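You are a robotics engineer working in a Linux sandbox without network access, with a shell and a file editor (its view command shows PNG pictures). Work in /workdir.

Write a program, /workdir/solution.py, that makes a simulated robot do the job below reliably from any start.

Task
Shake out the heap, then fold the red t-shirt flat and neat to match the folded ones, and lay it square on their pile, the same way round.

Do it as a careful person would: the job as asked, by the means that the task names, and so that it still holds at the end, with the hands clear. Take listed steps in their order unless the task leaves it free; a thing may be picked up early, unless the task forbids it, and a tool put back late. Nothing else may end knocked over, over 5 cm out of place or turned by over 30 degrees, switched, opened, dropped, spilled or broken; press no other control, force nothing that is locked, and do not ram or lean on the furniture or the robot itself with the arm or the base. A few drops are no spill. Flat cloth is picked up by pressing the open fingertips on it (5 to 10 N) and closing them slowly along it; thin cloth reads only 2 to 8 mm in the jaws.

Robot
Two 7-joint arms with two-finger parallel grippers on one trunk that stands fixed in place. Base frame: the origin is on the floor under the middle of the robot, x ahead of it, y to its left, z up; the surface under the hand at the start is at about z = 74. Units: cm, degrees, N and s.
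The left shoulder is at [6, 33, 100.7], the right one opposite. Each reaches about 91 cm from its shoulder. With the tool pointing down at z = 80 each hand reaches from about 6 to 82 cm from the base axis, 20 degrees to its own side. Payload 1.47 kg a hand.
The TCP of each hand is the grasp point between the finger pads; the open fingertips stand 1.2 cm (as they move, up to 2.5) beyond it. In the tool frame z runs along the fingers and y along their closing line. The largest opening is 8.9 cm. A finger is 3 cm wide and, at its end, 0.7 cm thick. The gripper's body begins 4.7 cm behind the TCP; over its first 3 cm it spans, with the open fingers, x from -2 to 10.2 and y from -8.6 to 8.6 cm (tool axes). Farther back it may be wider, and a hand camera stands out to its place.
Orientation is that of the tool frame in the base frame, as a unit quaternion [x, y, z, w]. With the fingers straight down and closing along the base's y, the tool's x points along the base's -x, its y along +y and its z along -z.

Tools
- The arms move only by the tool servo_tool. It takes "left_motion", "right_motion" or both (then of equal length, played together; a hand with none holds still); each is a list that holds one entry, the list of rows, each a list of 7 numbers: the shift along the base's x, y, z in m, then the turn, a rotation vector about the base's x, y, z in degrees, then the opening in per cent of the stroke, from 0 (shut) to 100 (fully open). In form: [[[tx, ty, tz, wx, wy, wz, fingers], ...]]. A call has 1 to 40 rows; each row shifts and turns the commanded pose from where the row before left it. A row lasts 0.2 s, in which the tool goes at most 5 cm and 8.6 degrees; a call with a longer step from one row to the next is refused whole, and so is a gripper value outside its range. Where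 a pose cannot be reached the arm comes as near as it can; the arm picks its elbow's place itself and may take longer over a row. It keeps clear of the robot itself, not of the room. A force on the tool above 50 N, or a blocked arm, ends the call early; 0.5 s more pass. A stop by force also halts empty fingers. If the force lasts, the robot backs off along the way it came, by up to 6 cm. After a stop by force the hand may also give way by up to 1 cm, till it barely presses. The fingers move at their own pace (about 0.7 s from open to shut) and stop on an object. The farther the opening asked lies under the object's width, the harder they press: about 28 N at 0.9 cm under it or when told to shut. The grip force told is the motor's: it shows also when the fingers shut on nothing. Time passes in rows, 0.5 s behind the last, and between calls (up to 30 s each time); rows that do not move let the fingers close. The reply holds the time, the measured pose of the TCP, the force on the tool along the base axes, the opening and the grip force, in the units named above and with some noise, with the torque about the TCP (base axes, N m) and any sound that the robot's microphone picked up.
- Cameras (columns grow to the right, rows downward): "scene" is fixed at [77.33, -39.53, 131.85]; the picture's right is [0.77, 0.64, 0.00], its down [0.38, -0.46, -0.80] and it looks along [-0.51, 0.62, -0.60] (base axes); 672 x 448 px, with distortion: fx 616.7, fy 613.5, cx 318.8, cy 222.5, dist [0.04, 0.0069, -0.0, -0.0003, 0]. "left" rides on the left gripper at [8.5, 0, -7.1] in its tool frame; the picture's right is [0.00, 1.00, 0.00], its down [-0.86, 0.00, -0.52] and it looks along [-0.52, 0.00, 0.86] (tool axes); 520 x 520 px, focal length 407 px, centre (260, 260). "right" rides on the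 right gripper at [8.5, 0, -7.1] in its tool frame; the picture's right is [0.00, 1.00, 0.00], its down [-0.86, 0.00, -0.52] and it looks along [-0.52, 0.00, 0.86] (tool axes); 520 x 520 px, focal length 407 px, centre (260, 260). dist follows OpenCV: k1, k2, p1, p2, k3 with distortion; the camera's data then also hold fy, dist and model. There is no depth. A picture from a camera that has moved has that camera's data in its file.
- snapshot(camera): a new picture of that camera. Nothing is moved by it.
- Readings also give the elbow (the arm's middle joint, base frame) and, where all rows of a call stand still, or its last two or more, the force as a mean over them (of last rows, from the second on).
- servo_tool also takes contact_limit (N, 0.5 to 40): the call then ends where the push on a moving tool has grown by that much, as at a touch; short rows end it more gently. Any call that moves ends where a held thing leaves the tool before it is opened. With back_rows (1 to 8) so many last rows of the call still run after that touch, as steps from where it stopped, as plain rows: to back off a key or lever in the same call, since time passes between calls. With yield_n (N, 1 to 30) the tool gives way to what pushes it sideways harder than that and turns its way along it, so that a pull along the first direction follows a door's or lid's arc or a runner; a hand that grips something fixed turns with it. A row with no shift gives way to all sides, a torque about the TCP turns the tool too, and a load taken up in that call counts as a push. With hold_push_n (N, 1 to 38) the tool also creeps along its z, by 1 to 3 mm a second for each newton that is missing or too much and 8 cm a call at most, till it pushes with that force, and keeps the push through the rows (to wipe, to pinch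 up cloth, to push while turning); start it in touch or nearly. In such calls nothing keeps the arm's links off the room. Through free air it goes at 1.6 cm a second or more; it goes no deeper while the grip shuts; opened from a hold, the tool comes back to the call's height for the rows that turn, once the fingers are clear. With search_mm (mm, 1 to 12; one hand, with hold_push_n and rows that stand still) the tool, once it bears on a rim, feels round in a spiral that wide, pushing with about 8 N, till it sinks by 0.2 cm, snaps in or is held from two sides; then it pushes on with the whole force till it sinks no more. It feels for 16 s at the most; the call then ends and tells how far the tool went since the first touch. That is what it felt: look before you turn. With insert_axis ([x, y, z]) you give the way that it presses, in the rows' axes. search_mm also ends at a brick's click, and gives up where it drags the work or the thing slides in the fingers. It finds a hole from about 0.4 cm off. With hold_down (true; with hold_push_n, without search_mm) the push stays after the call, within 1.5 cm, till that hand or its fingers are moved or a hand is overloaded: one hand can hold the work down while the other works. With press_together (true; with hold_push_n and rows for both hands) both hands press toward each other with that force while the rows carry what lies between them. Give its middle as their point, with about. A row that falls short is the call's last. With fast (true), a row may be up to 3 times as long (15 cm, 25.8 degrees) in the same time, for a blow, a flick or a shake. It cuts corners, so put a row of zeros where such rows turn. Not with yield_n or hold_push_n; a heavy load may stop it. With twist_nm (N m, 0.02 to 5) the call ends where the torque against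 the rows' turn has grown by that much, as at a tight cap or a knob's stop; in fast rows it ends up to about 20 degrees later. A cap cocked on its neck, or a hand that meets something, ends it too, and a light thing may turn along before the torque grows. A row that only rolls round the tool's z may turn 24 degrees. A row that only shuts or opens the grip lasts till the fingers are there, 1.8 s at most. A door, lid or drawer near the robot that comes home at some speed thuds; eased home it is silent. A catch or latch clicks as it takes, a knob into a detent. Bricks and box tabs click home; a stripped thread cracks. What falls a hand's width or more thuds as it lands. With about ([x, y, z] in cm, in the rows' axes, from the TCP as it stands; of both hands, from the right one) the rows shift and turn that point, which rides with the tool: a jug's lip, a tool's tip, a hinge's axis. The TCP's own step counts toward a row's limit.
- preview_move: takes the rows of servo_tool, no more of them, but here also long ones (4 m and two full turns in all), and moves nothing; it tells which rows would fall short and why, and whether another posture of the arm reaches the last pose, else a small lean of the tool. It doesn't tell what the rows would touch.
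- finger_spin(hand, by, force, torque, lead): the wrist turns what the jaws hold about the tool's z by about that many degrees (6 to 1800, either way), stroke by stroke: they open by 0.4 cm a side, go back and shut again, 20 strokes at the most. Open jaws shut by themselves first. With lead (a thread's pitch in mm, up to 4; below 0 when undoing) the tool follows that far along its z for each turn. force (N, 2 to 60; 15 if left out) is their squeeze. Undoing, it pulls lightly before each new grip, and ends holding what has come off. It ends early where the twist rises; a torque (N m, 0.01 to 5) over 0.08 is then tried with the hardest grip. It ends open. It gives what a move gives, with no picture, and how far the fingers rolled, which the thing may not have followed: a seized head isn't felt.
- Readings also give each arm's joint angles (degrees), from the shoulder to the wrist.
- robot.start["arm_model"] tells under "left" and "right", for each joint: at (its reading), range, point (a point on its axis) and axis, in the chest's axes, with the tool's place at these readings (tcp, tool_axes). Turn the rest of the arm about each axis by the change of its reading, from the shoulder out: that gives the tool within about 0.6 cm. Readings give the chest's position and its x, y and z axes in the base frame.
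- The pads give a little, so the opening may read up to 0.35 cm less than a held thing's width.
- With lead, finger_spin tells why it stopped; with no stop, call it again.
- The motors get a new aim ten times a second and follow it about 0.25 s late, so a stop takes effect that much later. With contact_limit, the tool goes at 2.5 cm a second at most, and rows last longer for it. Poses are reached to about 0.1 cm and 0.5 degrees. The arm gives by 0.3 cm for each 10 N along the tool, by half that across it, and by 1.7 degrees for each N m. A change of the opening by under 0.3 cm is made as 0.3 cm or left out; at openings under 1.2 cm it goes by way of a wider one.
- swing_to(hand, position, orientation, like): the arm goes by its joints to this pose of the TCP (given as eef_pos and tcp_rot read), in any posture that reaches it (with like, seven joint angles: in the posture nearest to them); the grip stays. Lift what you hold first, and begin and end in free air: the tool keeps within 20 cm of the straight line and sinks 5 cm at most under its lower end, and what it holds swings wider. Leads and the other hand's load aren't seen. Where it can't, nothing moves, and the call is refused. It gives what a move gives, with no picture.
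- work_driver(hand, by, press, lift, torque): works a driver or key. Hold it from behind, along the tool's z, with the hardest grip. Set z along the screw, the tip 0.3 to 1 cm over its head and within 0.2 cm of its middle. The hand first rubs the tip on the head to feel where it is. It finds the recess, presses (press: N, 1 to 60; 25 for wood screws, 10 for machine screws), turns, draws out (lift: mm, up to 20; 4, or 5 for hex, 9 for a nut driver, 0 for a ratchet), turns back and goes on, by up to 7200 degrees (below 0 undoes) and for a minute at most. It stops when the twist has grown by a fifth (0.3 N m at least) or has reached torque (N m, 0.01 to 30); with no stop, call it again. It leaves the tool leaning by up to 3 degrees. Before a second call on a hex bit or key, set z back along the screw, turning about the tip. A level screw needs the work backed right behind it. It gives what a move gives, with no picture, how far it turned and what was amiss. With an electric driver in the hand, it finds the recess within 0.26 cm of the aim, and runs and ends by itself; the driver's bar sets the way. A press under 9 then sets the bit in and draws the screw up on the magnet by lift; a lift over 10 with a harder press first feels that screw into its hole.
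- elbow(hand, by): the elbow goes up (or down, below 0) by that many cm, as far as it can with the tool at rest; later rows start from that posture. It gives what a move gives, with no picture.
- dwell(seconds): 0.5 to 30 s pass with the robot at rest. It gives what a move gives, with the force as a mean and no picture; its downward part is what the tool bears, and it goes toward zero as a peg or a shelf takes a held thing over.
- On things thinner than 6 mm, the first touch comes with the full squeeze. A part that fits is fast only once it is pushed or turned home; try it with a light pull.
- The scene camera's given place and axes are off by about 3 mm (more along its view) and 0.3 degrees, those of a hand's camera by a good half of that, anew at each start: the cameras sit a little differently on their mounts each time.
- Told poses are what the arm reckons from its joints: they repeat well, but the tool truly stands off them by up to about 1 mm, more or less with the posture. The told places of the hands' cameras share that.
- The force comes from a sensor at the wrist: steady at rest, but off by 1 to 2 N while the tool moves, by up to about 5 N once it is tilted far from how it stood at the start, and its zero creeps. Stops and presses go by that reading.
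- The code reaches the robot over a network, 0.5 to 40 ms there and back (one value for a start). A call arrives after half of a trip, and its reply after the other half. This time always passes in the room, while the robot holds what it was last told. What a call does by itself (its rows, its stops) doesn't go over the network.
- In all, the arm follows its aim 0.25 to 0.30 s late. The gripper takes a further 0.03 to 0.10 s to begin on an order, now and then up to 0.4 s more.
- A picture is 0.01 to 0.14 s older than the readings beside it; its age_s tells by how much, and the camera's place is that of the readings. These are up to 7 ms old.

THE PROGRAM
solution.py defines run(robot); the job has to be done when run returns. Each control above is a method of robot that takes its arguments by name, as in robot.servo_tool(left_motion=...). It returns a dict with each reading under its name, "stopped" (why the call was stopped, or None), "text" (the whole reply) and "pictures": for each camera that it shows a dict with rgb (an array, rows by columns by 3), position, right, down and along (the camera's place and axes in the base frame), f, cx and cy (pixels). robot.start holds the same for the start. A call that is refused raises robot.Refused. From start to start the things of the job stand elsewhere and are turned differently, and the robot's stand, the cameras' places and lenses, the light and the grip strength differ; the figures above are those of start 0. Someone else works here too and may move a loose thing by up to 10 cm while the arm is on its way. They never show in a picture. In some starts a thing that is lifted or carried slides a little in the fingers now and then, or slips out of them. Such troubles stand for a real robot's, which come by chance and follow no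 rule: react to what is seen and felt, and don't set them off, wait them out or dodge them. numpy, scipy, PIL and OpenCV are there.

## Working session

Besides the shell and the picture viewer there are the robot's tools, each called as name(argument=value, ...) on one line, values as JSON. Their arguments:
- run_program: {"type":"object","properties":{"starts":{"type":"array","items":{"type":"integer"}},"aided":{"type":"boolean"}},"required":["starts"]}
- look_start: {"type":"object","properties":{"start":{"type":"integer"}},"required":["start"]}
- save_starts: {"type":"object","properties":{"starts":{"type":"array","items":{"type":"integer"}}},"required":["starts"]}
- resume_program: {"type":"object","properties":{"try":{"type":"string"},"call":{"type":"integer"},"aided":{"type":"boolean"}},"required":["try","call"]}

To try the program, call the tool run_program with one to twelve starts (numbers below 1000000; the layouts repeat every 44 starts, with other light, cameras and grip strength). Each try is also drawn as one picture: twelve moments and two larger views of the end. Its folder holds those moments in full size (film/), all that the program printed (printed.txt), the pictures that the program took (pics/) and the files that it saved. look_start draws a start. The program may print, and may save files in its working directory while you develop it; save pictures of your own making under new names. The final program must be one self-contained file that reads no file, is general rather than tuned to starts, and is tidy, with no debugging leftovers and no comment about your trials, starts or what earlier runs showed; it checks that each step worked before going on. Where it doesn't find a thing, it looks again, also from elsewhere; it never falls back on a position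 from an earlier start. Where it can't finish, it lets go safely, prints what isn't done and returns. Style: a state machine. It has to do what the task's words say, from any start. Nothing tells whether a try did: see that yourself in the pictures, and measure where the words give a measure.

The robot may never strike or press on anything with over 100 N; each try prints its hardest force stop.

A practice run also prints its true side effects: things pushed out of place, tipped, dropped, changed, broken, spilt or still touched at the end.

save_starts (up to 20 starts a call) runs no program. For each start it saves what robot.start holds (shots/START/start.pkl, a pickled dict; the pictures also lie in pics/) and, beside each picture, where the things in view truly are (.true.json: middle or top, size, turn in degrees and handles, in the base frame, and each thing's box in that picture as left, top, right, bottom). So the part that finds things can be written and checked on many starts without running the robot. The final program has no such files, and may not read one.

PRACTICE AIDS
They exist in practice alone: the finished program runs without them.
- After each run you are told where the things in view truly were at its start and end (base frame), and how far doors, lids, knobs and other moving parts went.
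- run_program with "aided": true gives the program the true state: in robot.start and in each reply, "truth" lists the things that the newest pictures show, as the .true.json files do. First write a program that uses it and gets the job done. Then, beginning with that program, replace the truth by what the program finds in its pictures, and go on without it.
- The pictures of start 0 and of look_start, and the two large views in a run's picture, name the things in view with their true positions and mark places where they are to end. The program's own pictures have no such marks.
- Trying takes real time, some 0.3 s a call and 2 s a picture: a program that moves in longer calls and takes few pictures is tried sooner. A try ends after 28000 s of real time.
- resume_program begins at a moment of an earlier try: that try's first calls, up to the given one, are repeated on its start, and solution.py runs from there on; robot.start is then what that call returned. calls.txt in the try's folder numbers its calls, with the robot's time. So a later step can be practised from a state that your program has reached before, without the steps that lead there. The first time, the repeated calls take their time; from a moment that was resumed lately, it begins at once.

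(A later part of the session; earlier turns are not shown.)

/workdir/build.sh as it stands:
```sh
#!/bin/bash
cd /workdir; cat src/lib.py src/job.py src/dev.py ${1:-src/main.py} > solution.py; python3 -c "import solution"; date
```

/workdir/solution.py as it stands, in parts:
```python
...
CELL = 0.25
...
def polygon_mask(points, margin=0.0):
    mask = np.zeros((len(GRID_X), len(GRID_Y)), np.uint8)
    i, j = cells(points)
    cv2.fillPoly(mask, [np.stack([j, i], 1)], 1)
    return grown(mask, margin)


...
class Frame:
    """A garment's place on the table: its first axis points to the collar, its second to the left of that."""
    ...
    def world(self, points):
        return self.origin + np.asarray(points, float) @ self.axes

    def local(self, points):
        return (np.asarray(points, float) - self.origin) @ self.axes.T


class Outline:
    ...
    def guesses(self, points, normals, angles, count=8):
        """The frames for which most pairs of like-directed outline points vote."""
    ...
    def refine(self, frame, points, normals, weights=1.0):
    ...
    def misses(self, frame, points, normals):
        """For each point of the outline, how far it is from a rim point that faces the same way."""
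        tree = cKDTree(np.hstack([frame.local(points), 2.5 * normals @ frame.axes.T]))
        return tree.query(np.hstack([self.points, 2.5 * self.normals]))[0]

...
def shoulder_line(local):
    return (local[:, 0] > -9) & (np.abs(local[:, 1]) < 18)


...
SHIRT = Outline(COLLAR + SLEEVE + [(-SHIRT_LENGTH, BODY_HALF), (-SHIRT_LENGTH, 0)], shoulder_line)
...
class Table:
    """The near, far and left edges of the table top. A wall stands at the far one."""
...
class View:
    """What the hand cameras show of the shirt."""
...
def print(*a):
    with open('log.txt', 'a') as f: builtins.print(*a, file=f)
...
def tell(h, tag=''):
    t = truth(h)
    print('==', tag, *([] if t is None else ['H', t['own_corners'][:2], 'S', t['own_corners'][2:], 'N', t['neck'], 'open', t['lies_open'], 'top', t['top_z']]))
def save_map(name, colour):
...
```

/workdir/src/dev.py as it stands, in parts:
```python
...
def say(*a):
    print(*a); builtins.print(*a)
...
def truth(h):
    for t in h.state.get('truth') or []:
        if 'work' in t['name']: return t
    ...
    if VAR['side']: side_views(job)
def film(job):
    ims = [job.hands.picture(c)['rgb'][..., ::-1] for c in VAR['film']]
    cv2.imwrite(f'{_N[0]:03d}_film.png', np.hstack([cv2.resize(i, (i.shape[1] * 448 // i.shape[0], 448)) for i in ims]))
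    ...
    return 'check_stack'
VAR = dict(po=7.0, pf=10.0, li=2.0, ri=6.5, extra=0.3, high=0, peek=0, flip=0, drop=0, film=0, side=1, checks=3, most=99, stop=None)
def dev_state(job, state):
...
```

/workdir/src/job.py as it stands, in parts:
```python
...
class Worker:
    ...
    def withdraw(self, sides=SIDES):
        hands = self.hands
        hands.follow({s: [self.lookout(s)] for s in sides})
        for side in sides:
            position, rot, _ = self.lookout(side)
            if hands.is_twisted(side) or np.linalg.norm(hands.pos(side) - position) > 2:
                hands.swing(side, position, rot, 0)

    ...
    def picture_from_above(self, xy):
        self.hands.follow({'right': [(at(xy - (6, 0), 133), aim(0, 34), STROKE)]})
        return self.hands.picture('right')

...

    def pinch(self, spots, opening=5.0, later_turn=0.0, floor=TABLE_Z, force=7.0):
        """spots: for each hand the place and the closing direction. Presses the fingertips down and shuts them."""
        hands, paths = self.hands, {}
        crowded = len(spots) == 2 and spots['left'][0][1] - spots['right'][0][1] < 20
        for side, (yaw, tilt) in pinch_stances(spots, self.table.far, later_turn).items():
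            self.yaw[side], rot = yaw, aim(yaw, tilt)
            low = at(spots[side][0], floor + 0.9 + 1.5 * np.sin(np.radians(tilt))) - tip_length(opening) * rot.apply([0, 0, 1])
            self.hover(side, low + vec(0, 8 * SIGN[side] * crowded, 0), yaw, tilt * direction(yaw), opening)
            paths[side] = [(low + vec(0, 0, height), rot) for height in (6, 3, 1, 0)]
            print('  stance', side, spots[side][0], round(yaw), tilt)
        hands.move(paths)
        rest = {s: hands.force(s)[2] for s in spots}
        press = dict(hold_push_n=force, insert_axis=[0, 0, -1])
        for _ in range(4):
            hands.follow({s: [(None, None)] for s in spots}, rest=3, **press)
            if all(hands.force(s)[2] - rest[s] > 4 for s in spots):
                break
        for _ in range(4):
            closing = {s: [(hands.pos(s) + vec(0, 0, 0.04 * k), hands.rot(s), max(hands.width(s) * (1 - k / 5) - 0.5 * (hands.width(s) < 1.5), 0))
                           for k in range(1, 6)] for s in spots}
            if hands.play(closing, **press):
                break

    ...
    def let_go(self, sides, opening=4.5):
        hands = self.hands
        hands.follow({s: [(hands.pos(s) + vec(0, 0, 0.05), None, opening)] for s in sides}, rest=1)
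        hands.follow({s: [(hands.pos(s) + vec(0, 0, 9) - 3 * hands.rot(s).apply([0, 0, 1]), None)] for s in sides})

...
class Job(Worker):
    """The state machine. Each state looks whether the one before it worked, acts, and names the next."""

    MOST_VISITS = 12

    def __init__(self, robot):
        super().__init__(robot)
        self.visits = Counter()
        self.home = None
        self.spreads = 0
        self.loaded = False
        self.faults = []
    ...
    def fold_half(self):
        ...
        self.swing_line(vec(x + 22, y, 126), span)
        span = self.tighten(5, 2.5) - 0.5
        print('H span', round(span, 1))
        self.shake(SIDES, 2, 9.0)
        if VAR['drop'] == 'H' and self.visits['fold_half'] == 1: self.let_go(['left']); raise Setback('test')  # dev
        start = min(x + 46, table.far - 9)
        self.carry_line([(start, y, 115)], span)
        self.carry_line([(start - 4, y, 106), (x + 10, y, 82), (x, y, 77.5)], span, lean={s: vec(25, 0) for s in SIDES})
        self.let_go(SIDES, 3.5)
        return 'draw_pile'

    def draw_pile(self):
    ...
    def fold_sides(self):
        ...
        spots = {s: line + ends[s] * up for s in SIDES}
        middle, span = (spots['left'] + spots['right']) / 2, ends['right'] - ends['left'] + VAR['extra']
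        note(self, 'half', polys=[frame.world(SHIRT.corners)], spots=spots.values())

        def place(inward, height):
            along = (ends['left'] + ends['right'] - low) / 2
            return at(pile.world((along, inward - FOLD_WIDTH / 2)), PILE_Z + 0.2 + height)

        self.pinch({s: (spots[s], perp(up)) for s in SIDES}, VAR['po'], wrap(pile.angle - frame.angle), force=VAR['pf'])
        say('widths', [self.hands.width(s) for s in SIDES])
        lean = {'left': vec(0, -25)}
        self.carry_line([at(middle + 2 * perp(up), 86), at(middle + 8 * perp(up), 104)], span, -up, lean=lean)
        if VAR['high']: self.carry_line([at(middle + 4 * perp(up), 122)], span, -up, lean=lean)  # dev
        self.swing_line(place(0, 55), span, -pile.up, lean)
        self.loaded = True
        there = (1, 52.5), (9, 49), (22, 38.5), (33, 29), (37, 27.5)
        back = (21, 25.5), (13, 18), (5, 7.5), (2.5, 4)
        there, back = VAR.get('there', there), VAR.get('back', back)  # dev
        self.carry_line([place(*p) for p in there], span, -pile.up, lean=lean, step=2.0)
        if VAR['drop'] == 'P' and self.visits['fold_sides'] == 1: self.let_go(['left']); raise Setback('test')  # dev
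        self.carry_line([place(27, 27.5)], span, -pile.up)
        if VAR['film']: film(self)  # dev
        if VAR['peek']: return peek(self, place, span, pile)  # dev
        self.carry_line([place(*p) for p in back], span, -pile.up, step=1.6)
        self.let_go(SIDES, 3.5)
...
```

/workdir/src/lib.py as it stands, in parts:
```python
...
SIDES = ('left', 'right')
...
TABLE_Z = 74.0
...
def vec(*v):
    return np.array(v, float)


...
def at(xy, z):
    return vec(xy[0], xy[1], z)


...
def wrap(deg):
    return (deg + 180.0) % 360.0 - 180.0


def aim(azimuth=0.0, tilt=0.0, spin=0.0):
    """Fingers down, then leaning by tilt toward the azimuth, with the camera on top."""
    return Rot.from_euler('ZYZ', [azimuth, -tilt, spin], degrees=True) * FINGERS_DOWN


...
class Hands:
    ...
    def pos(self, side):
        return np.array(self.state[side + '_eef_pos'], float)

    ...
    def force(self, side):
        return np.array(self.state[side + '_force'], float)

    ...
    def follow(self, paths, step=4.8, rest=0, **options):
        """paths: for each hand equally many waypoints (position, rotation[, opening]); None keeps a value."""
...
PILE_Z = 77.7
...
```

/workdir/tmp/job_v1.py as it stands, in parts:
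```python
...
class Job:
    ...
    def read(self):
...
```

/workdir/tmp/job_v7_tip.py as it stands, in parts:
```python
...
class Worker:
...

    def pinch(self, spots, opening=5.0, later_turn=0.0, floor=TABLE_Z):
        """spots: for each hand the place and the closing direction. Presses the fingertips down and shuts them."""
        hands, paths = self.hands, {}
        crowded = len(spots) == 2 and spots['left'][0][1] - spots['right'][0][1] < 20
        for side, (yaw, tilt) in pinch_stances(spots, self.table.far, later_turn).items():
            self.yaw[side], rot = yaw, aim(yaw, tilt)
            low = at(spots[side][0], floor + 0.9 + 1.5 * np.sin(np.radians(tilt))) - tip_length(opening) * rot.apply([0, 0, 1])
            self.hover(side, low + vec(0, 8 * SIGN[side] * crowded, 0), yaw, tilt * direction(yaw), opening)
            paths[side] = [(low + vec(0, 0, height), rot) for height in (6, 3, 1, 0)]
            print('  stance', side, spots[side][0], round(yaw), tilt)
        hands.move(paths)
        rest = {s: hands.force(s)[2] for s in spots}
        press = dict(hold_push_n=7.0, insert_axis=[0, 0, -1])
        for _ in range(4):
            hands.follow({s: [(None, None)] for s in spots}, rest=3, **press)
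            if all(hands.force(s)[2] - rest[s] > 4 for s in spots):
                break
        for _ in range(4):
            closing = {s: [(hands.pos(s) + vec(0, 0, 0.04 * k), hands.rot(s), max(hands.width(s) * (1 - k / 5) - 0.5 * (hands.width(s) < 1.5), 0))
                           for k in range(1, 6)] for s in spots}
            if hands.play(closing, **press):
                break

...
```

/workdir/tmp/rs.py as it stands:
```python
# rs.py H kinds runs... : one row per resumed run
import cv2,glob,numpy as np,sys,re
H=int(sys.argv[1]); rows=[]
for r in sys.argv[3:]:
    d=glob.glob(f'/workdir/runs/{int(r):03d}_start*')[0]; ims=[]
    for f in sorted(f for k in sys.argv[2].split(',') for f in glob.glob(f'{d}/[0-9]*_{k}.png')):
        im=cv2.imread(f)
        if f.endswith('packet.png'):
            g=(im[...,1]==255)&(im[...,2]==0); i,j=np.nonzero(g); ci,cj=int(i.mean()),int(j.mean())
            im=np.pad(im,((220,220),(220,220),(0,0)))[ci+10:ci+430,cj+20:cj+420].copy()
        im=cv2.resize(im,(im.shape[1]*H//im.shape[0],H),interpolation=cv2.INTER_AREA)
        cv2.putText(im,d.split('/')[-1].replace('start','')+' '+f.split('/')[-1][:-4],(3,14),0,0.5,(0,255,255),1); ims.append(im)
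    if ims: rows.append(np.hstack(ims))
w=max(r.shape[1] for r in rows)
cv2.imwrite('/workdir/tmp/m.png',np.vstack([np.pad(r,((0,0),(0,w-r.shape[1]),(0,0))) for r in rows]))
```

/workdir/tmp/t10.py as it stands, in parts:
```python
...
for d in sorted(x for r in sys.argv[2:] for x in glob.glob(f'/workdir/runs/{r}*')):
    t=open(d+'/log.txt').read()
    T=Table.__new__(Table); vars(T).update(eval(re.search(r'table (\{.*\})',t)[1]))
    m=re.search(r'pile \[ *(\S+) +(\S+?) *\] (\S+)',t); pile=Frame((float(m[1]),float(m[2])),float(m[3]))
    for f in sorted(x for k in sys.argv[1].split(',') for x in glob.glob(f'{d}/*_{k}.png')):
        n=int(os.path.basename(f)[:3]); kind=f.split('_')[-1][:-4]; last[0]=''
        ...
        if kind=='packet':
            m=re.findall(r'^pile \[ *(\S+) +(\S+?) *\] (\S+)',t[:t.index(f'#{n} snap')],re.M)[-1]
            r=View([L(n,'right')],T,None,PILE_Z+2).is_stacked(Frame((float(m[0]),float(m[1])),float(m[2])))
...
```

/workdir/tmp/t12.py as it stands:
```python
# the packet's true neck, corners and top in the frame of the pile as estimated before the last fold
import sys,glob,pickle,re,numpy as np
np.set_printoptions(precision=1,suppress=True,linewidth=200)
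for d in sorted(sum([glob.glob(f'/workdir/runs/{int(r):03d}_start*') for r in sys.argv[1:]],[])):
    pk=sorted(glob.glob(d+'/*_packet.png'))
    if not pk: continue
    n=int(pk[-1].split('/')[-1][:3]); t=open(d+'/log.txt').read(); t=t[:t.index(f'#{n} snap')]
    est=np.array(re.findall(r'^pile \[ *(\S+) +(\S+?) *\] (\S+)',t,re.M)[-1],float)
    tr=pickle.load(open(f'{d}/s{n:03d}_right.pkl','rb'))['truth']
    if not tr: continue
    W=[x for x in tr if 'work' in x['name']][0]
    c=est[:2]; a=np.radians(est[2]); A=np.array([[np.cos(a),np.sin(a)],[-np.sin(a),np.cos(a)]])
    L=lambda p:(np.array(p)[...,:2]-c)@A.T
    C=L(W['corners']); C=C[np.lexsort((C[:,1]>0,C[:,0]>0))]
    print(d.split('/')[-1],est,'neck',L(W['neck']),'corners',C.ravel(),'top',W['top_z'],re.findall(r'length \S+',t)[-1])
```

resume_program(try="035_start22", call=83, aided=true)

```text
start 22: the program ran to its end; ended at 234 s after 22 calls; force stops 0; side effects: shirt pile was pushed out of place; picture: runs/039_start22/film.png
truly, at the start (base frame, cm): red work t-shirt middle [47.4, -13.2, 78.4], its own corners (two of the hem, then the upper outer ends) [[56.7, -12.5, 74.3], [46.3, -15.1, 74.2], [55.4, -0.7, 75.2], [54.2, -19.2, 74.1]], the middle of its top edge [36.4, -10.1, 74.4], 12% lying open
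truly, at the end (base frame, cm): red work t-shirt middle [47.7, -32.2, 79.2], its own corners (two of the hem, then the upper outer ends) [[61.1, -35.7, 78.5], [55.3, -44.3, 78.1], [52.3, -34.7, 78.7], [50.3, -39.6, 78.0]], the middle of its top edge [63.3, -41.2, 78.1], 29% lying open
H [63.5 22.6] 2 skew 0.1 length 36.1 sides [-23.3  24.7]
widths [0.8, 0.84]
near [-19.2 -19.  -18.4 -18.2] far [14.6 16.5 17.1 15.1] right [-13.2 -14.  -14.4] left [13.  14.1 14.3] top 83.5
over 0.0 chest [-2.2  0.5] -0.6
```

resume_program(try="035_start22", call=83, aided=true)

```text
start 22: the program ran to its end; ended at 236 s after 23 calls; force stops 0; side effects: shirt pile was pushed out of place; picture: runs/040_start22/film.png
truly, at the start (base frame, cm): red work t-shirt middle [47.4, -13.2, 78.4], its own corners (two of the hem, then the upper outer ends) [[56.7, -12.5, 74.3], [46.3, -15.1, 74.2], [55.4, -0.7, 75.2], [54.2, -19.2, 74.1]], the middle of its top edge [36.4, -10.1, 74.4], 12% lying open
truly, at the end (base frame, cm): red work t-shirt middle [47.7, -32.6, 79.1], its own corners (two of the hem, then the upper outer ends) [[61.2, -36.7, 78.1], [55.8, -43.9, 78.0], [52.6, -34.4, 78.4], [50.0, -40.3, 78.0]], the middle of its top edge [63.4, -41.7, 78.1], 29% lying open
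H [63.5 22.6] 2 skew 0.1 length 36.1 sides [-23.3  24.7]
widths [0.84, 0.8]
near [-18.7 -18.8 -18.1 -18.3] far [15.3 17.1 17.2 15.3] right [-13.8 -13.9 -14. ] left [13.3 13.7 13.8] top 81.9
over 0.0 chest [-1.8  0.3] -0.7
```

resume_program(try="026_start7", call=84, aided=true)

```text
start 7: the program ran to its end; ended at 245 s after 23 calls; force stops 0; side effects: shirt pile was pushed out of place; picture: runs/041_start7/film.png
truly, at the start (base frame, cm): red work t-shirt middle [47.3, -8.2, 78.4], its own corners (two of the hem, then the upper outer ends) [[56.7, -7.5, 74.3], [46.3, -10.1, 74.2], [55.4, 4.3, 75.2], [54.2, -14.2, 74.1]], the middle of its top edge [36.4, -5.1, 74.4], 12% lying open; folded red t-shirt middle [51.8, -49.0, 76.9], turned -79.0 degrees; folded red t-shirt middle [53.1, -47.6, 74.9], turned -82.0 degrees
truly, at the end (base frame, cm): red work t-shirt middle [46.1, -32.3, 79.1], its own corners (two of the hem, then the upper outer ends) [[58.6, -38.0, 78.0], [54.1, -44.8, 78.1], [52.7, -33.7, 78.5], [47.1, -38.4, 78.0]], the middle of its top edge [60.8, -42.3, 78.1], 30% lying open
H [62.8 23.3] 0 skew -0.4 length 36.1 sides [-24.6  23.7]
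widths [0.81, 0.81]
near [-18.8 -18.8 -18.4 -18.1] far [15.5 17.3 17.2 15.6] right [-14.  -15.6 -15.1] left [13.2 13.7 13.5] top 82.2
over 0.0 chest [-1.3 -0.7] -0.3
```

resume_program(try="026_start7", call=84, aided=true)

```text
start 7: the program ran to its end; ended at 240 s after 22 calls; force stops 0; side effects: shirt pile was pushed out of place; picture: runs/042_start7/film.png
truly, at the start (base frame, cm): red work t-shirt middle [47.3, -8.2, 78.4], its own corners (two of the hem, then the upper outer ends) [[56.7, -7.5, 74.3], [46.3, -10.1, 74.2], [55.4, 4.3, 75.2], [54.2, -14.2, 74.1]], the middle of its top edge [36.4, -5.1, 74.4], 12% lying open; folded red t-shirt middle [51.8, -49.0, 76.9], turned -79.0 degrees; folded red t-shirt middle [53.1, -47.6, 74.9], turned -82.0 degrees
truly, at the end (base frame, cm): red work t-shirt middle [46.1, -32.2, 79.1], its own corners (two of the hem, then the upper outer ends) [[58.9, -38.0, 78.1], [53.5, -45.3, 78.1], [52.3, -33.6, 78.5], [47.0, -38.5, 78.0]], the middle of its top edge [60.7, -42.4, 78.1], 30% lying open
H [62.8 23.4] 0 skew -0.5 length 36.1 sides [-24.6  23.6]
widths [0.78, 0.81]
near [-18.8 -18.8 -18.  -18.3] far [15.5 17.3 17.  15.4] right [-14.  -15.6 -15.1] left [12.9 13.7 13.6] top 82.6
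over 0.0 chest [-1.6 -0.7] -0.5
```

```bash
cd /workdir && python3 tmp/t16.py 39 40 41 42; python3 tmp/rs.py 300 packet,side 39 40 41 42; python3 - <<'E'
import cv2,numpy as np
m=cv2.imread('/workdir/tmp/m.png'); cv2.imwrite('/workdir/tmp/m.png',np.hstack([m[:600],m[600:]]))
E
```

```text
start22 H [ 11.1  25.7  10.3 -21.5   2.1 -30.7   5.6  27.7] 77.8 P [11.2  3.4 10.6 -7.   3.2 -0.2  3.9 -5.5] 83.5 wl 0.73 0.73 wr 0.77 0.77
start22 H [ 11.1  25.7  10.3 -21.5   2.1 -30.7   5.6  27.7] 77.8 P [11.8  2.6 10.8 -6.4  3.3  0.2  4.  -6.2] 81.9 wl 0.77 0.84 wr 0.77 0.77
start7 H [ 11.8  23.6  11.5 -23.5   2.6 -28.4   4.4  26.3] 77.7 P [11.8  2.1 12.2 -6.   4.5  2.2  2.7 -4.9] 82.2 wl 0.7 3.44 wr 0.78 0.78
start7 H [ 11.8  23.5  11.5 -23.6   2.6 -28.5   4.4  26.2] 77.7 P [12.   2.3 12.  -6.8  4.1  2.   2.7 -5.1] 82.6 wl 0.7 0.7 wr 0.78 0.7
```

View /workdir/tmp/m.png

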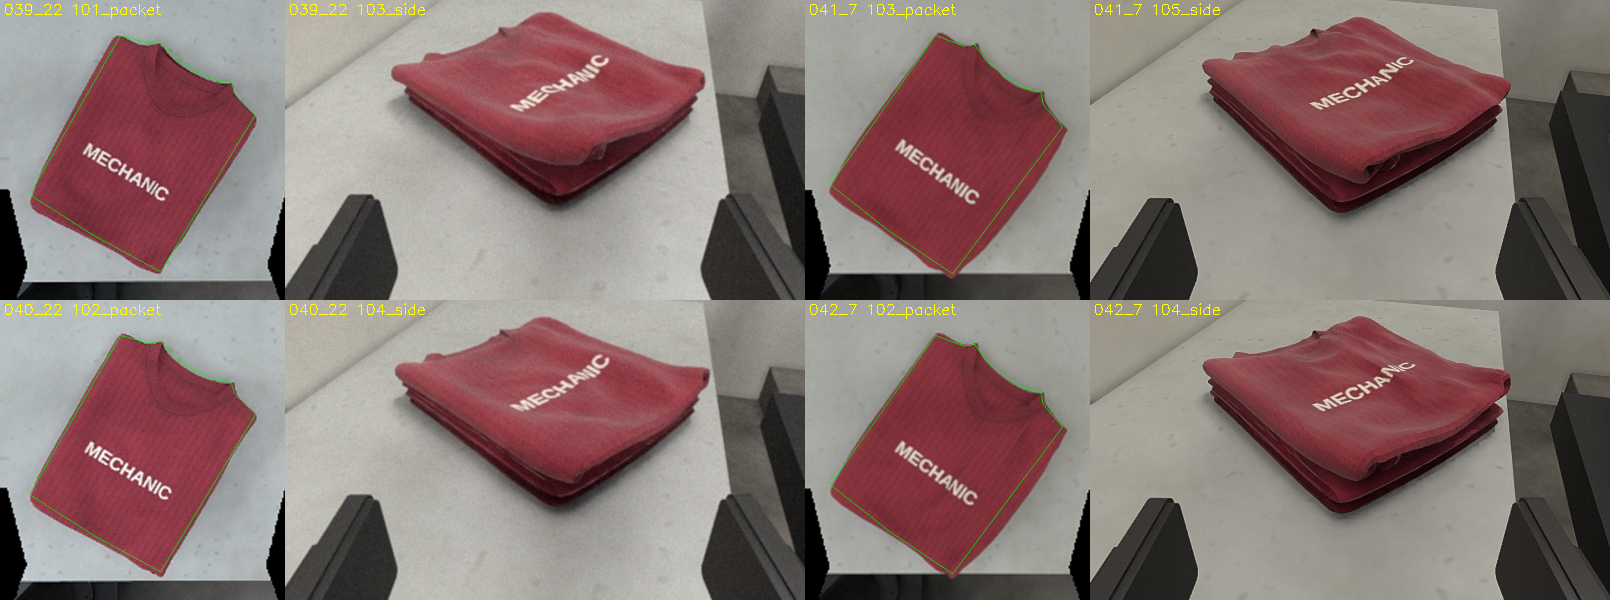

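```bash
cd /workdir && python3 tmp/sheet.py 035 heap,diag 150 1880 21 22 11
```

```text
(no output)
```

View /workdir/tmp/m.png

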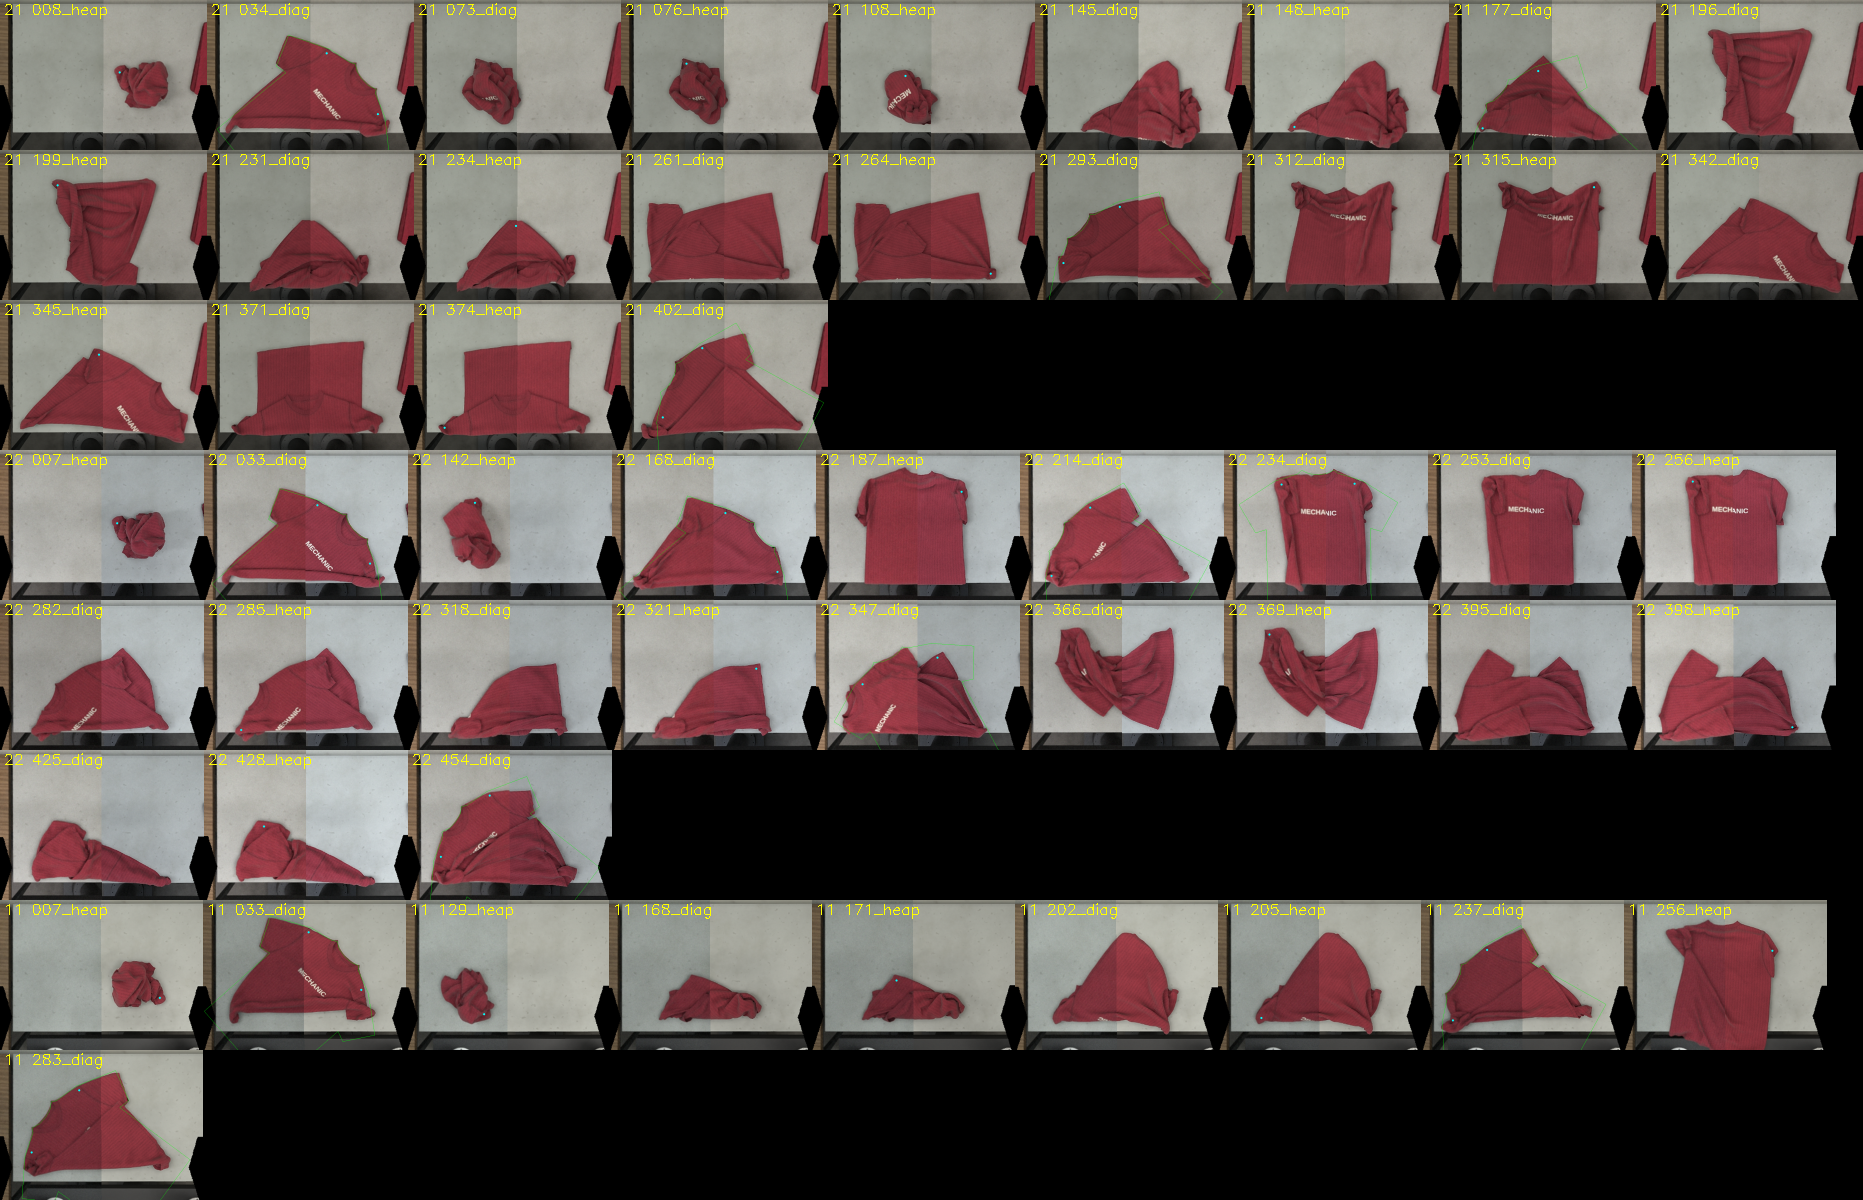

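```bash
cd /workdir && cat > tmp/t19.py <<'E'
# data set of views with the true neck -> tmp/views.pkl
import sys; sys.path[:0]=['/workdir']
import solution
from solution import *
import builtins,glob,re,os
solution.print=solution.say=lambda *a:None
out=[]
for d in sorted(x for r in sys.argv[1:] for x in glob.glob(f'/workdir/runs/{r}_*')):
    t=open(d+'/log.txt').read()
    T=Table.__new__(Table); vars(T).update(eval(re.search(r'table (\{.*\})',t)[1]))
    last=None
    for f in sorted(x for k in ('heap','diag','flat') for x in glob.glob(f'{d}/*_{k}.png')):
        n=int(os.path.basename(f)[:3])
        try: L,R=[pickle.load(open(f'{d}/s{k:03d}_{c}.pkl','rb')) for k,c in ((n-1,'left'),(n,'right'))]
        except FileNotFoundError: continue
        if not R['truth']: continue
        W=[x for x in R['truth'] if 'work' in x['name']]
        if not W: continue
        W=W[0]
        if last is not None and np.abs(np.array(W['own_corners'])-last).max()<0.5: continue
        last=np.array(W['own_corners'])
        if W['lies_open']<0.2: continue
        m=re.findall(r'^pile \[ *(\S+) +(\S+?) *\] (\S+)',t[:t.index(f'#{n} snap')],re.M)[-1]
        v=View([L['pic'],R['pic']],T,Frame((float(m[0]),float(m[1])),float(m[2])))
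        v.colour=v.colour.copy(); out.append((d.split('/')[-1].replace('start','')+'_'+os.path.basename(f)[:-4],vars(v),W))
pickle.dump(out,open('/workdir/tmp/views.pkl','wb')); builtins.print(len(out))
E
cat > tmp/t20.py <<'E'
import sys; sys.path[:0]=['/workdir']
import solution
from solution import *
import builtins
solution.print=solution.say=lambda *a:None
rows=[]
for name,dv,W in pickle.load(open('/workdir/tmp/views.pkl','rb')):
    v=View.__new__(View); vars(v).update(dv); P,N=v.rim; C=[]
    for g in SHIRT.guesses(P,N,range(0,360,5),10):
        f=SHIRT.refine(g,P,N); mi=SHIRT.misses(f,P,N)
        sc=0.5*np.sum(SHIRT.weights*np.exp(-0.5*(mi/1.3)**2))-0.15*np.sum(v.mask&~polygon_mask(f.world(SHIRT.corners),2.0))*CELL**2
        for _ in range(2): f=SHIRT.refine(f,P,N,shoulder_line(f.local(P)))
        mi=SHIRT.misses(f,P,N); sh=shoulder_line(SHIRT.points); col=sh&(np.abs(SHIRT.points[:,1])<10)
        out=np.sum(v.mask&~polygon_mask(f.world(SHIRT.corners),2.0))*CELL**2
        ink=f.local(v.ink(f)); 
        C.append(dict(f=(f.origin,f.angle),sc=sc,share=np.mean(mi[sh]<1.5),tight=np.mean(np.exp(-0.5*(mi[sh]/0.7)**2)),col=np.mean(np.exp(-0.5*(mi[col]/0.7)**2)),out=out,ink=len(ink)/16,allink=len(v.lettering)/16,err=np.linalg.norm(f.world((-1.6,0))-W['neck'][:2])))
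    rows.append((name,C))
pickle.dump(rows,open('/workdir/tmp/cands.pkl','wb'))
E
cd tmp/w && time python3 ../t19.py 015 016 017 026 035 && time python3 ../t20.py && python3 - <<'E'
import pickle,numpy as np
rows=pickle.load(open('../cands.pkl','rb'))
for name,C in rows:
    b=max(C,key=lambda c:c['sc']); t=max(C,key=lambda c:c['tight'])
    F=lambda c:f"{'OK ' if c['err']<4.5 else 'bad'} a{c['f'][1]:+4.0f} sc{c['sc']:4.0f} sh{c['share']:.2f} t{c['tight']:.2f} c{c['col']:.2f} out{c['out']:4.0f} ink{c['ink']:.0f}"
    if not(b['err']<4.5 and b['sc']>115 and b['tight']>0.72): print(f'{name:18}',F(b),'' if abs(t['tight']-b['tight'])<0.03 else '| '+F(t))
print(len(rows))
E
```

```text
188
016_6_051_flat     OK  a  +7 sc 128 sh0.74 t0.40 c0.41 out  41 ink34 
016_9_051_flat     OK  a  +5 sc 147 sh1.00 t0.69 c0.74 out   1 ink31 
017_0_051_flat     OK  a  +3 sc 143 sh1.00 t0.64 c0.61 out   8 ink31 
017_0_097_diag     OK  a -30 sc 114 sh1.00 t0.80 c0.87 out 146 ink0 
017_0_127_diag     OK  a +68 sc 119 sh0.69 t0.34 c0.44 out  66 ink0 | bad a +12 sc  51 sh0.71 t0.42 c0.38 out 149 ink0
017_0_162_diag     OK  a +53 sc 159 sh0.92 t0.70 c0.76 out  18 ink0 
017_1_097_diag     bad a-106 sc 104 sh0.13 t0.09 c0.00 out 460 ink0 | bad a -11 sc  59 sh0.67 t0.45 c0.43 out 220 ink0
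017_2_097_diag     OK  a -16 sc  95 sh0.86 t0.63 c0.77 out 115 ink0 
017_20_050_flat    OK  a  +4 sc 139 sh0.94 t0.67 c0.57 out  10 ink29 
017_27_033_diag    bad a-147 sc 106 sh0.00 t0.00 c0.00 out   0 ink0 | bad a +37 sc  97 sh0.76 t0.49 c0.38 out  72 ink0
017_27_064_diag    bad a +56 sc 102 sh0.67 t0.43 c0.49 out  83 ink0 
017_27_094_diag    bad a +74 sc  91 sh0.45 t0.27 c0.20 out 195 ink0 | bad a+177 sc  56 sh0.68 t0.44 c0.48 out 198 ink0
017_27_141_flat    OK  a  +2 sc 120 sh0.87 t0.40 c0.38 out   0 ink30 
017_34_035_diag    OK  a -48 sc 163 sh0.97 t0.71 c0.79 out   0 ink28 
017_6_037_diag     bad a +28 sc  61 sh0.63 t0.37 c0.49 out 158 ink0 | bad a+171 sc  47 sh0.60 t0.42 c0.42 out 233 ink0
017_6_067_diag     OK  a -53 sc 148 sh0.95 t0.70 c0.79 out  14 ink0 
017_9_052_flat     OK  a  +6 sc 126 sh1.00 t0.69 c0.79 out   0 ink28 
026_13_071_diag    bad a +85 sc  84 sh0.60 t0.43 c0.47 out   7 ink0 
026_13_115_diag    OK  a -70 sc 139 sh0.79 t0.69 c0.87 out   0 ink26 
026_13_178_diag    bad a +86 sc 101 sh0.40 t0.28 c0.18 out 411 ink0 | bad a +73 sc  93 sh0.72 t0.52 c0.56 out 110 ink0
026_24_064_flat    OK  a +10 sc 122 sh0.81 t0.46 c0.43 out  26 ink33 
026_24_172_diag    bad a -67 sc  96 sh0.71 t0.47 c0.48 out 200 ink0 
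026_24_189_diag    bad a +85 sc  79 sh0.41 t0.20 c0.18 out  21 ink0 | bad a +27 sc  65 sh0.76 t0.47 c0.48 out 153 ink0
026_24_218_diag    bad a +17 sc  95 sh0.76 t0.39 c0.32 out  65 ink0 | OK  a +48 sc  72 sh0.86 t0.57 c0.62 out 333 ink0
026_24_234_flat    bad a -83 sc 105 sh0.87 t0.44 c0.28 out   0 ink0 | bad a +97 sc  99 sh0.83 t0.49 c0.40 out  18 ink0
026_24_253_flat    bad a+136 sc 103 sh0.95 t0.58 c0.48 out  42 ink0 
026_24_286_diag    bad a -65 sc  90 sh0.71 t0.45 c0.38 out 157 ink0 
026_3_051_flat     OK  a  +5 sc 123 sh0.85 t0.44 c0.46 out  17 ink29 
026_38_069_diag    OK  a -95 sc  87 sh0.81 t0.50 c0.49 out   4 ink0 
026_38_115_flat    OK  a  +6 sc 116 sh0.90 t0.57 c0.54 out   1 ink29 
026_38_135_flat    OK  a  -2 sc 124 sh0.99 t0.65 c0.58 out   0 ink28 
026_38_154_flat    OK  a  +3 sc 111 sh0.79 t0.44 c0.42 out  28 ink27 | bad a +98 sc  82 sh0.72 t0.47 c0.51 out 112 ink13
026_40_144_diag    bad a +57 sc  85 sh0.71 t0.45 c0.51 out  31 ink0 
026_40_231_flat    OK  a  +7 sc 119 sh0.91 t0.48 c0.43 out   3 ink32 
026_40_251_flat    bad a-175 sc 101 sh0.68 t0.41 c0.49 out  64 ink0 | bad a +95 sc 100 sh0.76 t0.44 c0.48 out  63 ink17
026_7_051_flat     OK  a  +3 sc 128 sh0.76 t0.44 c0.44 out  15 ink29 
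026_8_049_flat     OK  a  +3 sc 150 sh1.00 t0.64 c0.63 out  25 ink32 
026_9_050_flat     OK  a  +3 sc 117 sh1.00 t0.71 c0.77 out   6 ink33 
035_10_050_flat    OK  a  +2 sc 127 sh1.00 t0.70 c0.74 out   4 ink34 
035_11_168_diag    bad a+178 sc  91 sh0.79 t0.56 c0.60 out   9 ink0 
035_11_202_diag    bad a -48 sc  79 sh0.49 t0.30 c0.19 out   1 ink0 | bad a -81 sc  74 sh0.74 t0.42 c0.26 out  13 ink0
035_11_237_diag    OK  a +61 sc 156 sh0.87 t0.67 c0.84 out   0 ink0 
035_14_034_diag    bad a +89 sc  88 sh0.60 t0.33 c0.42 out  42 ink0 | bad a+178 sc  78 sh0.65 t0.44 c0.46 out  98 ink0
035_15_083_diag    bad a +70 sc  73 sh0.76 t0.44 c0.47 out 215 ink0 
035_15_128_flat    OK  a  -5 sc 148 sh0.87 t0.60 c0.50 out   0 ink0 
035_15_175_flat    OK  a  +4 sc 127 sh0.82 t0.53 c0.42 out   0 ink29 
035_15_194_flat    OK  a  +2 sc 128 sh0.88 t0.51 c0.47 out   1 ink31 
035_18_056_diag    bad a  -5 sc 109 sh0.87 t0.54 c0.50 out   5 ink0 
035_18_075_diag    bad a +25 sc  84 sh0.78 t0.46 c0.46 out   0 ink0 
035_18_114_diag    bad a+178 sc  98 sh0.88 t0.62 c0.64 out   2 ink0 
035_18_143_diag    OK  a +45 sc 181 sh1.00 t0.65 c0.53 out   0 ink0 
035_18_159_flat    OK  a  -3 sc 133 sh0.99 t0.68 c0.54 out   0 ink0 
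035_18_188_diag    OK  a +68 sc 128 sh0.74 t0.46 c0.46 out   0 ink26 
035_18_230_diag    OK  a -58 sc 136 sh0.91 t0.51 c0.60 out   0 ink20 
035_19_107_diag    OK  a +26 sc 110 sh1.00 t0.70 c0.71 out   0 ink0 
035_19_145_flat    OK  a  +7 sc 113 sh0.73 t0.42 c0.37 out  21 ink31 | bad a +96 sc 109 sh0.72 t0.47 c0.49 out  29 ink16
035_21_050_flat    OK  a  +2 sc 141 sh0.91 t0.60 c0.51 out   9 ink32 
035_21_145_diag    bad a+164 sc  73 sh0.64 t0.50 c0.57 out 179 ink0 
035_21_177_diag    bad a +47 sc 119 sh0.87 t0.57 c0.57 out   4 ink0 
035_21_193_flat    bad a+152 sc  86 sh0.55 t0.41 c0.40 out   0 ink0 | bad a+114 sc  59 sh0.71 t0.45 c0.55 out 164 ink0
035_21_231_diag    bad a +52 sc  98 sh0.82 t0.55 c0.62 out   0 ink0 
035_21_261_diag    bad a +87 sc 110 sh0.64 t0.37 c0.32 out   9 ink0 | bad a +99 sc  83 sh0.69 t0.46 c0.54 out   0 ink0
035_21_293_diag    OK  a +46 sc 121 sh1.00 t0.70 c0.79 out  65 ink0 
035_21_309_flat    bad a -91 sc 100 sh0.69 t0.37 c0.44 out  40 ink20 | bad a-175 sc  82 sh0.72 t0.44 c0.48 out 117 ink0
035_21_342_diag    bad a -39 sc  93 sh0.92 t0.66 c0.53 out 102 ink0 
035_21_371_diag    bad a  +1 sc  86 sh0.00 t0.00 c0.00 out 108 ink0 | bad a-172 sc  79 sh0.59 t0.37 c0.43 out 222 ink0
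035_21_402_diag    OK  a +62 sc 126 sh0.86 t0.54 c0.52 out  26 ink0 
035_21_418_flat    bad a -92 sc 106 sh0.00 t0.00 c0.00 out   0 ink0 | bad a +80 sc  89 sh0.73 t0.41 c0.42 out 155 ink0
035_22_049_flat    OK  a  +2 sc 136 sh0.96 t0.61 c0.56 out   4 ink31 
035_22_168_diag    OK  a -50 sc 141 sh0.99 t0.56 c0.52 out  21 ink0 
035_22_184_flat    OK  a  -4 sc 145 sh1.00 t0.70 c0.65 out   0 ink0 
035_22_231_flat    OK  a  +1 sc 111 sh0.87 t0.58 c0.50 out   0 ink31 
035_22_250_flat    bad a-176 sc  95 sh0.69 t0.36 c0.42 out  42 ink0 | OK  a  +5 sc  91 sh0.77 t0.40 c0.47 out   4 ink31
035_22_282_diag    OK  a +57 sc 101 sh0.86 t0.66 c0.69 out  95 ink0 
035_22_318_diag    bad a +27 sc  93 sh0.67 t0.42 c0.25 out   5 ink0 | bad a-166 sc  60 sh0.71 t0.48 c0.49 out  67 ink0
035_22_347_diag    bad a +28 sc 120 sh0.76 t0.50 c0.53 out   0 ink0 | bad a +43 sc 104 sh0.86 t0.55 c0.53 out  52 ink0
035_22_363_flat    bad a+138 sc 102 sh0.68 t0.39 c0.32 out   0 ink0 | OK  a +88 sc  31 sh0.64 t0.44 c0.53 out 162 ink0
035_22_395_diag    OK  a +90 sc 111 sh0.58 t0.48 c0.47 out  79 ink0 | bad a +75 sc 108 sh0.91 t0.59 c0.43 out  21 ink0
035_22_425_diag    bad a -20 sc  80 sh0.76 t0.51 c0.51 out 123 ink0 
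035_22_470_flat    OK  a  +3 sc 121 sh0.92 t0.62 c0.56 out   0 ink32 
035_35_049_flat    OK  a  -0 sc 149 sh0.94 t0.64 c0.56 out   0 ink29 
035_35_068_flat    OK  a  +1 sc 141 sh0.99 t0.70 c0.66 out   0 ink30 
035_9_050_flat     OK  a  +1 sc 128 sh1.00 t0.64 c0.68 out   4 ink33 
188
real	0m10.753s
user	0m7.988s
sys	0m3.203s

real	0m22.161s
user	0m20.745s
sys	0m1.598s
```

```bash
cd /workdir && python3 - <<'E'
j=open('src/job.py').read()
def sub(a,b):
    global j
    assert j.count(a)==1,(j.count(a),a)
    j=j.replace(a,b)
sub(", floor=TABLE_Z, force=7.0):",", floor=TABLE_Z):")
sub("hold_push_n=force","hold_push_n=7.0")
sub("VAR['po'], wrap(pile.angle - frame.angle), force=VAR['pf'])","7.0, wrap(pile.angle - frame.angle))")
sub("(5, 7.5), (2.5, 4)","(5.5, 7.5), (3.1, 4)")
sub("MOST_VISITS = 12","MOST_VISITS = 20")
sub("        self.let_go(SIDES, 3.5)\n        return 'check_stack'","        self.let_go(SIDES, 3.5)\n        if VAR['pat']: pat(self)  # dev\n        return 'check_stack'")
open('src/job.py','w').write(j)
d=open('src/dev.py').read()
d=d.replace("po=7.0, pf=10.0, ","pat=0, ")
d=d.replace("def film(job):",'''def pat(job):
    h, pile = job.hands, job.pile
    job.withdraw(['left']); job.picture_from_above(pile.origin); say('before', truth(h)['top_z'])
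    for u, v, yaw in VAR['pat']:
        p = at(pile.world((u, v)), PILE_Z + 2.0)
        h.follow({'right': [(p + vec(0, 0, 9), aim(pile.angle + yaw), 4.0), (p + vec(0, 0, 3), None)]})
        h.follow({'right': [(p, None)]}, contact_limit=12.0, step=1.0)
        say('pat', h.pos('right'), h.force('right'))
        h.follow({'right': [(p + vec(0, 0, 10), None)]})
        job.picture_from_above(pile.origin); say('after', truth(h)['top_z'])
def film(job):''')
open('src/dev.py','w').write(d)
E
python3 tmp/mkres.py "dict(stop='return_pile',checks=1)" "[('035_start22','fold_sides',0,dict(li=3.0,pat=[(-15.5,10,0),(-15.5,11.5,90)])),('035_start22','fold_sides',0,dict(li=1.3)),('035_start22','fold_sides',0,dict(li=1.3,ri=5.5)),('026_start7','fold_sides',0,dict(li=1.3))]" && ./build.sh tmp/main_v.py
```

```text
43 035_start22 83
44 035_start22 83
45 035_start22 83
46 026_start7 84
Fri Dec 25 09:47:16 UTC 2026
```

resume_program(try="035_start22", call=83, aided=true)

```text
start 22: the program ran to its end; ended at 254 s after 35 calls; force stops 0; side effects: shirt pile was pushed out of place; picture: runs/043_start22/film.png
truly, at the start (base frame, cm): red work t-shirt middle [47.4, -13.2, 78.4], its own corners (two of the hem, then the upper outer ends) [[56.7, -12.5, 74.3], [46.3, -15.1, 74.2], [55.4, -0.7, 75.2], [54.2, -19.2, 74.1]], the middle of its top edge [36.4, -10.1, 74.4], 12% lying open
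truly, at the end (base frame, cm): red work t-shirt middle [47.8, -31.9, 79.0], its own corners (two of the hem, then the upper outer ends) [[61.1, -35.6, 78.5], [55.6, -44.3, 78.0], [52.5, -34.8, 78.4], [50.2, -39.4, 78.0]], the middle of its top edge [63.5, -40.8, 78.1], 29% lying open
H [63.5 22.6] 2 skew 0.1 length 36.1 sides [-23.3  24.7]
widths [0.8, 0.84]
before 82.1
pat [ 41.6 -16.4  81.4] [-1.5  0.3  4.6]
after 82.1
pat [ 42.4 -15.1  81.2] [-1.4 -0.6  4.8]
after 82.1
near [-19.  -18.9 -18.4 -18.1] far [14.7 16.6 16.9 14.8] right [-13.1 -13.4 -13.7] left [14.4 14.5 14.6] top 82.1
over 0.0 chest [-2.2  1.1] -0.1
```

resume_program(try="035_start22", call=83, aided=true)

```text
start 22: the program ran to its end; ended at 235 s after 22 calls; force stops 0; side effects: shirt pile was pushed out of place; picture: runs/044_start22/film.png
truly, at the start (base frame, cm): red work t-shirt middle [47.4, -13.2, 78.4], its own corners (two of the hem, then the upper outer ends) [[56.7, -12.5, 74.3], [46.3, -15.1, 74.2], [55.4, -0.7, 75.2], [54.2, -19.2, 74.1]], the middle of its top edge [36.4, -10.1, 74.4], 12% lying open
truly, at the end (base frame, cm): red work t-shirt middle [48.0, -32.0, 79.1], its own corners (two of the hem, then the upper outer ends) [[61.1, -36.4, 78.1], [55.8, -43.9, 78.1], [52.7, -34.4, 78.7], [49.5, -39.4, 78.0]], the middle of its top edge [63.7, -41.2, 78.1], 29% lying open
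H [63.5 22.6] 2 skew 0.1 length 36.1 sides [-23.3  24.7]
widths [0.8, 0.8]
near [-19.  -18.7 -18.5 -18.4] far [15.5 17.2 17.1 15.1] right [-13.  -13.4 -13.3] left [13.6 14.3 14.2] top 82.6
over 0.0 chest [-1.8  0.8] -1.4
```

resume_program(try="035_start22", call=83, aided=true)

```text
start 22: the program ran to its end; ended at 238 s after 23 calls; force stops 0; side effects: shirt pile was pushed out of place; picture: runs/045_start22/film.png
truly, at the start (base frame, cm): red work t-shirt middle [47.4, -13.2, 78.4], its own corners (two of the hem, then the upper outer ends) [[56.7, -12.5, 74.3], [46.3, -15.1, 74.2], [55.4, -0.7, 75.2], [54.2, -19.2, 74.1]], the middle of its top edge [36.4, -10.1, 74.4], 12% lying open
truly, at the end (base frame, cm): red work t-shirt middle [47.9, -32.2, 79.2], its own corners (two of the hem, then the upper outer ends) [[61.5, -36.3, 78.1], [55.8, -44.8, 78.1], [52.6, -34.9, 78.4], [49.9, -39.6, 78.0]], the middle of its top edge [63.7, -41.1, 78.1], 29% lying open
H [63.5 22.6] 2 skew 0.1 length 36.1 sides [-23.3  24.7]
widths [0.77, 0.8]
near [-19.2 -19.  -18.4 -18.5] far [15.1 16.8 17.1 15.4] right [-13.3 -13.6 -13.7] left [13.1 14.3 14.2] top 83.0
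over 0.0 chest [-2.   0.8] -1.2
```

resume_program(try="026_start7", call=84, aided=true)

```text
start 7: the program ran to its end; ended at 237 s after 22 calls; force stops 0; side effects: shirt pile was pushed out of place; picture: runs/046_start7/film.png
truly, at the start (base frame, cm): red work t-shirt middle [47.3, -8.2, 78.4], its own corners (two of the hem, then the upper outer ends) [[56.7, -7.5, 74.3], [46.3, -10.1, 74.2], [55.4, 4.3, 75.2], [54.2, -14.2, 74.1]], the middle of its top edge [36.4, -5.1, 74.4], 12% lying open; folded red t-shirt middle [51.8, -49.0, 76.9], turned -79.0 degrees; folded red t-shirt middle [53.1, -47.6, 74.9], turned -82.0 degrees
truly, at the end (base frame, cm): red work t-shirt middle [46.4, -31.8, 79.2], its own corners (two of the hem, then the upper outer ends) [[58.7, -37.7, 78.0], [54.9, -44.0, 78.1], [52.3, -35.0, 78.5], [46.7, -37.8, 78.0]], the middle of its top edge [60.8, -41.8, 78.1], 29% lying open
H [62.8 23.4] 0 skew -0.4 length 36.0 sides [-24.6  23.6]
widths [0.81, 0.81]
near [-19.2 -18.7 -18.2 -18. ] far [15.4 17.  16.9 15.2] right [-13.4 -13.6 -13.6] left [14.  14.2 14. ] top 82.1
over 0.0 chest [-1.5  0.2] -0.1
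```

```bash
cd /workdir && python3 tmp/t12.py 43 44 45 46; python3 tmp/rs.py 300 packet,side 43 44 45 46; python3 - <<'E'
import cv2,numpy as np
m=cv2.imread('/workdir/tmp/m.png'); cv2.imwrite('/workdir/tmp/m.png',np.hstack([m[:600],m[600:]]))
E
```

```text
043_start22 [ 49.7 -32.9 -30.5] neck [15.9  0.2] corners [-17.6 -13.  -18.1  14.1  14.4 -14.2  14.6  14.6] top 82.1 length 36.1
044_start22 [ 49.7 -32.9 -30.5] neck [16.3 -0. ] corners [-18.  -12.2 -17.9  11.1  14.5 -13.8  15.3  14.2] top 82.6 length 36.1
045_start22 [ 49.7 -32.9 -30.5] neck [16.2  0. ] corners [-17.9 -12.9 -17.5  12.1  14.4 -13.8  15.1  14.2] top 83.0 length 36.1
046_start7 [ 47.8 -32.8 -36. ] neck [15.8  0.4] corners [-17.7 -12.2 -17.5  12.9  15.1 -13.8  15.1  14.3] top 82.1 length 36.0
```

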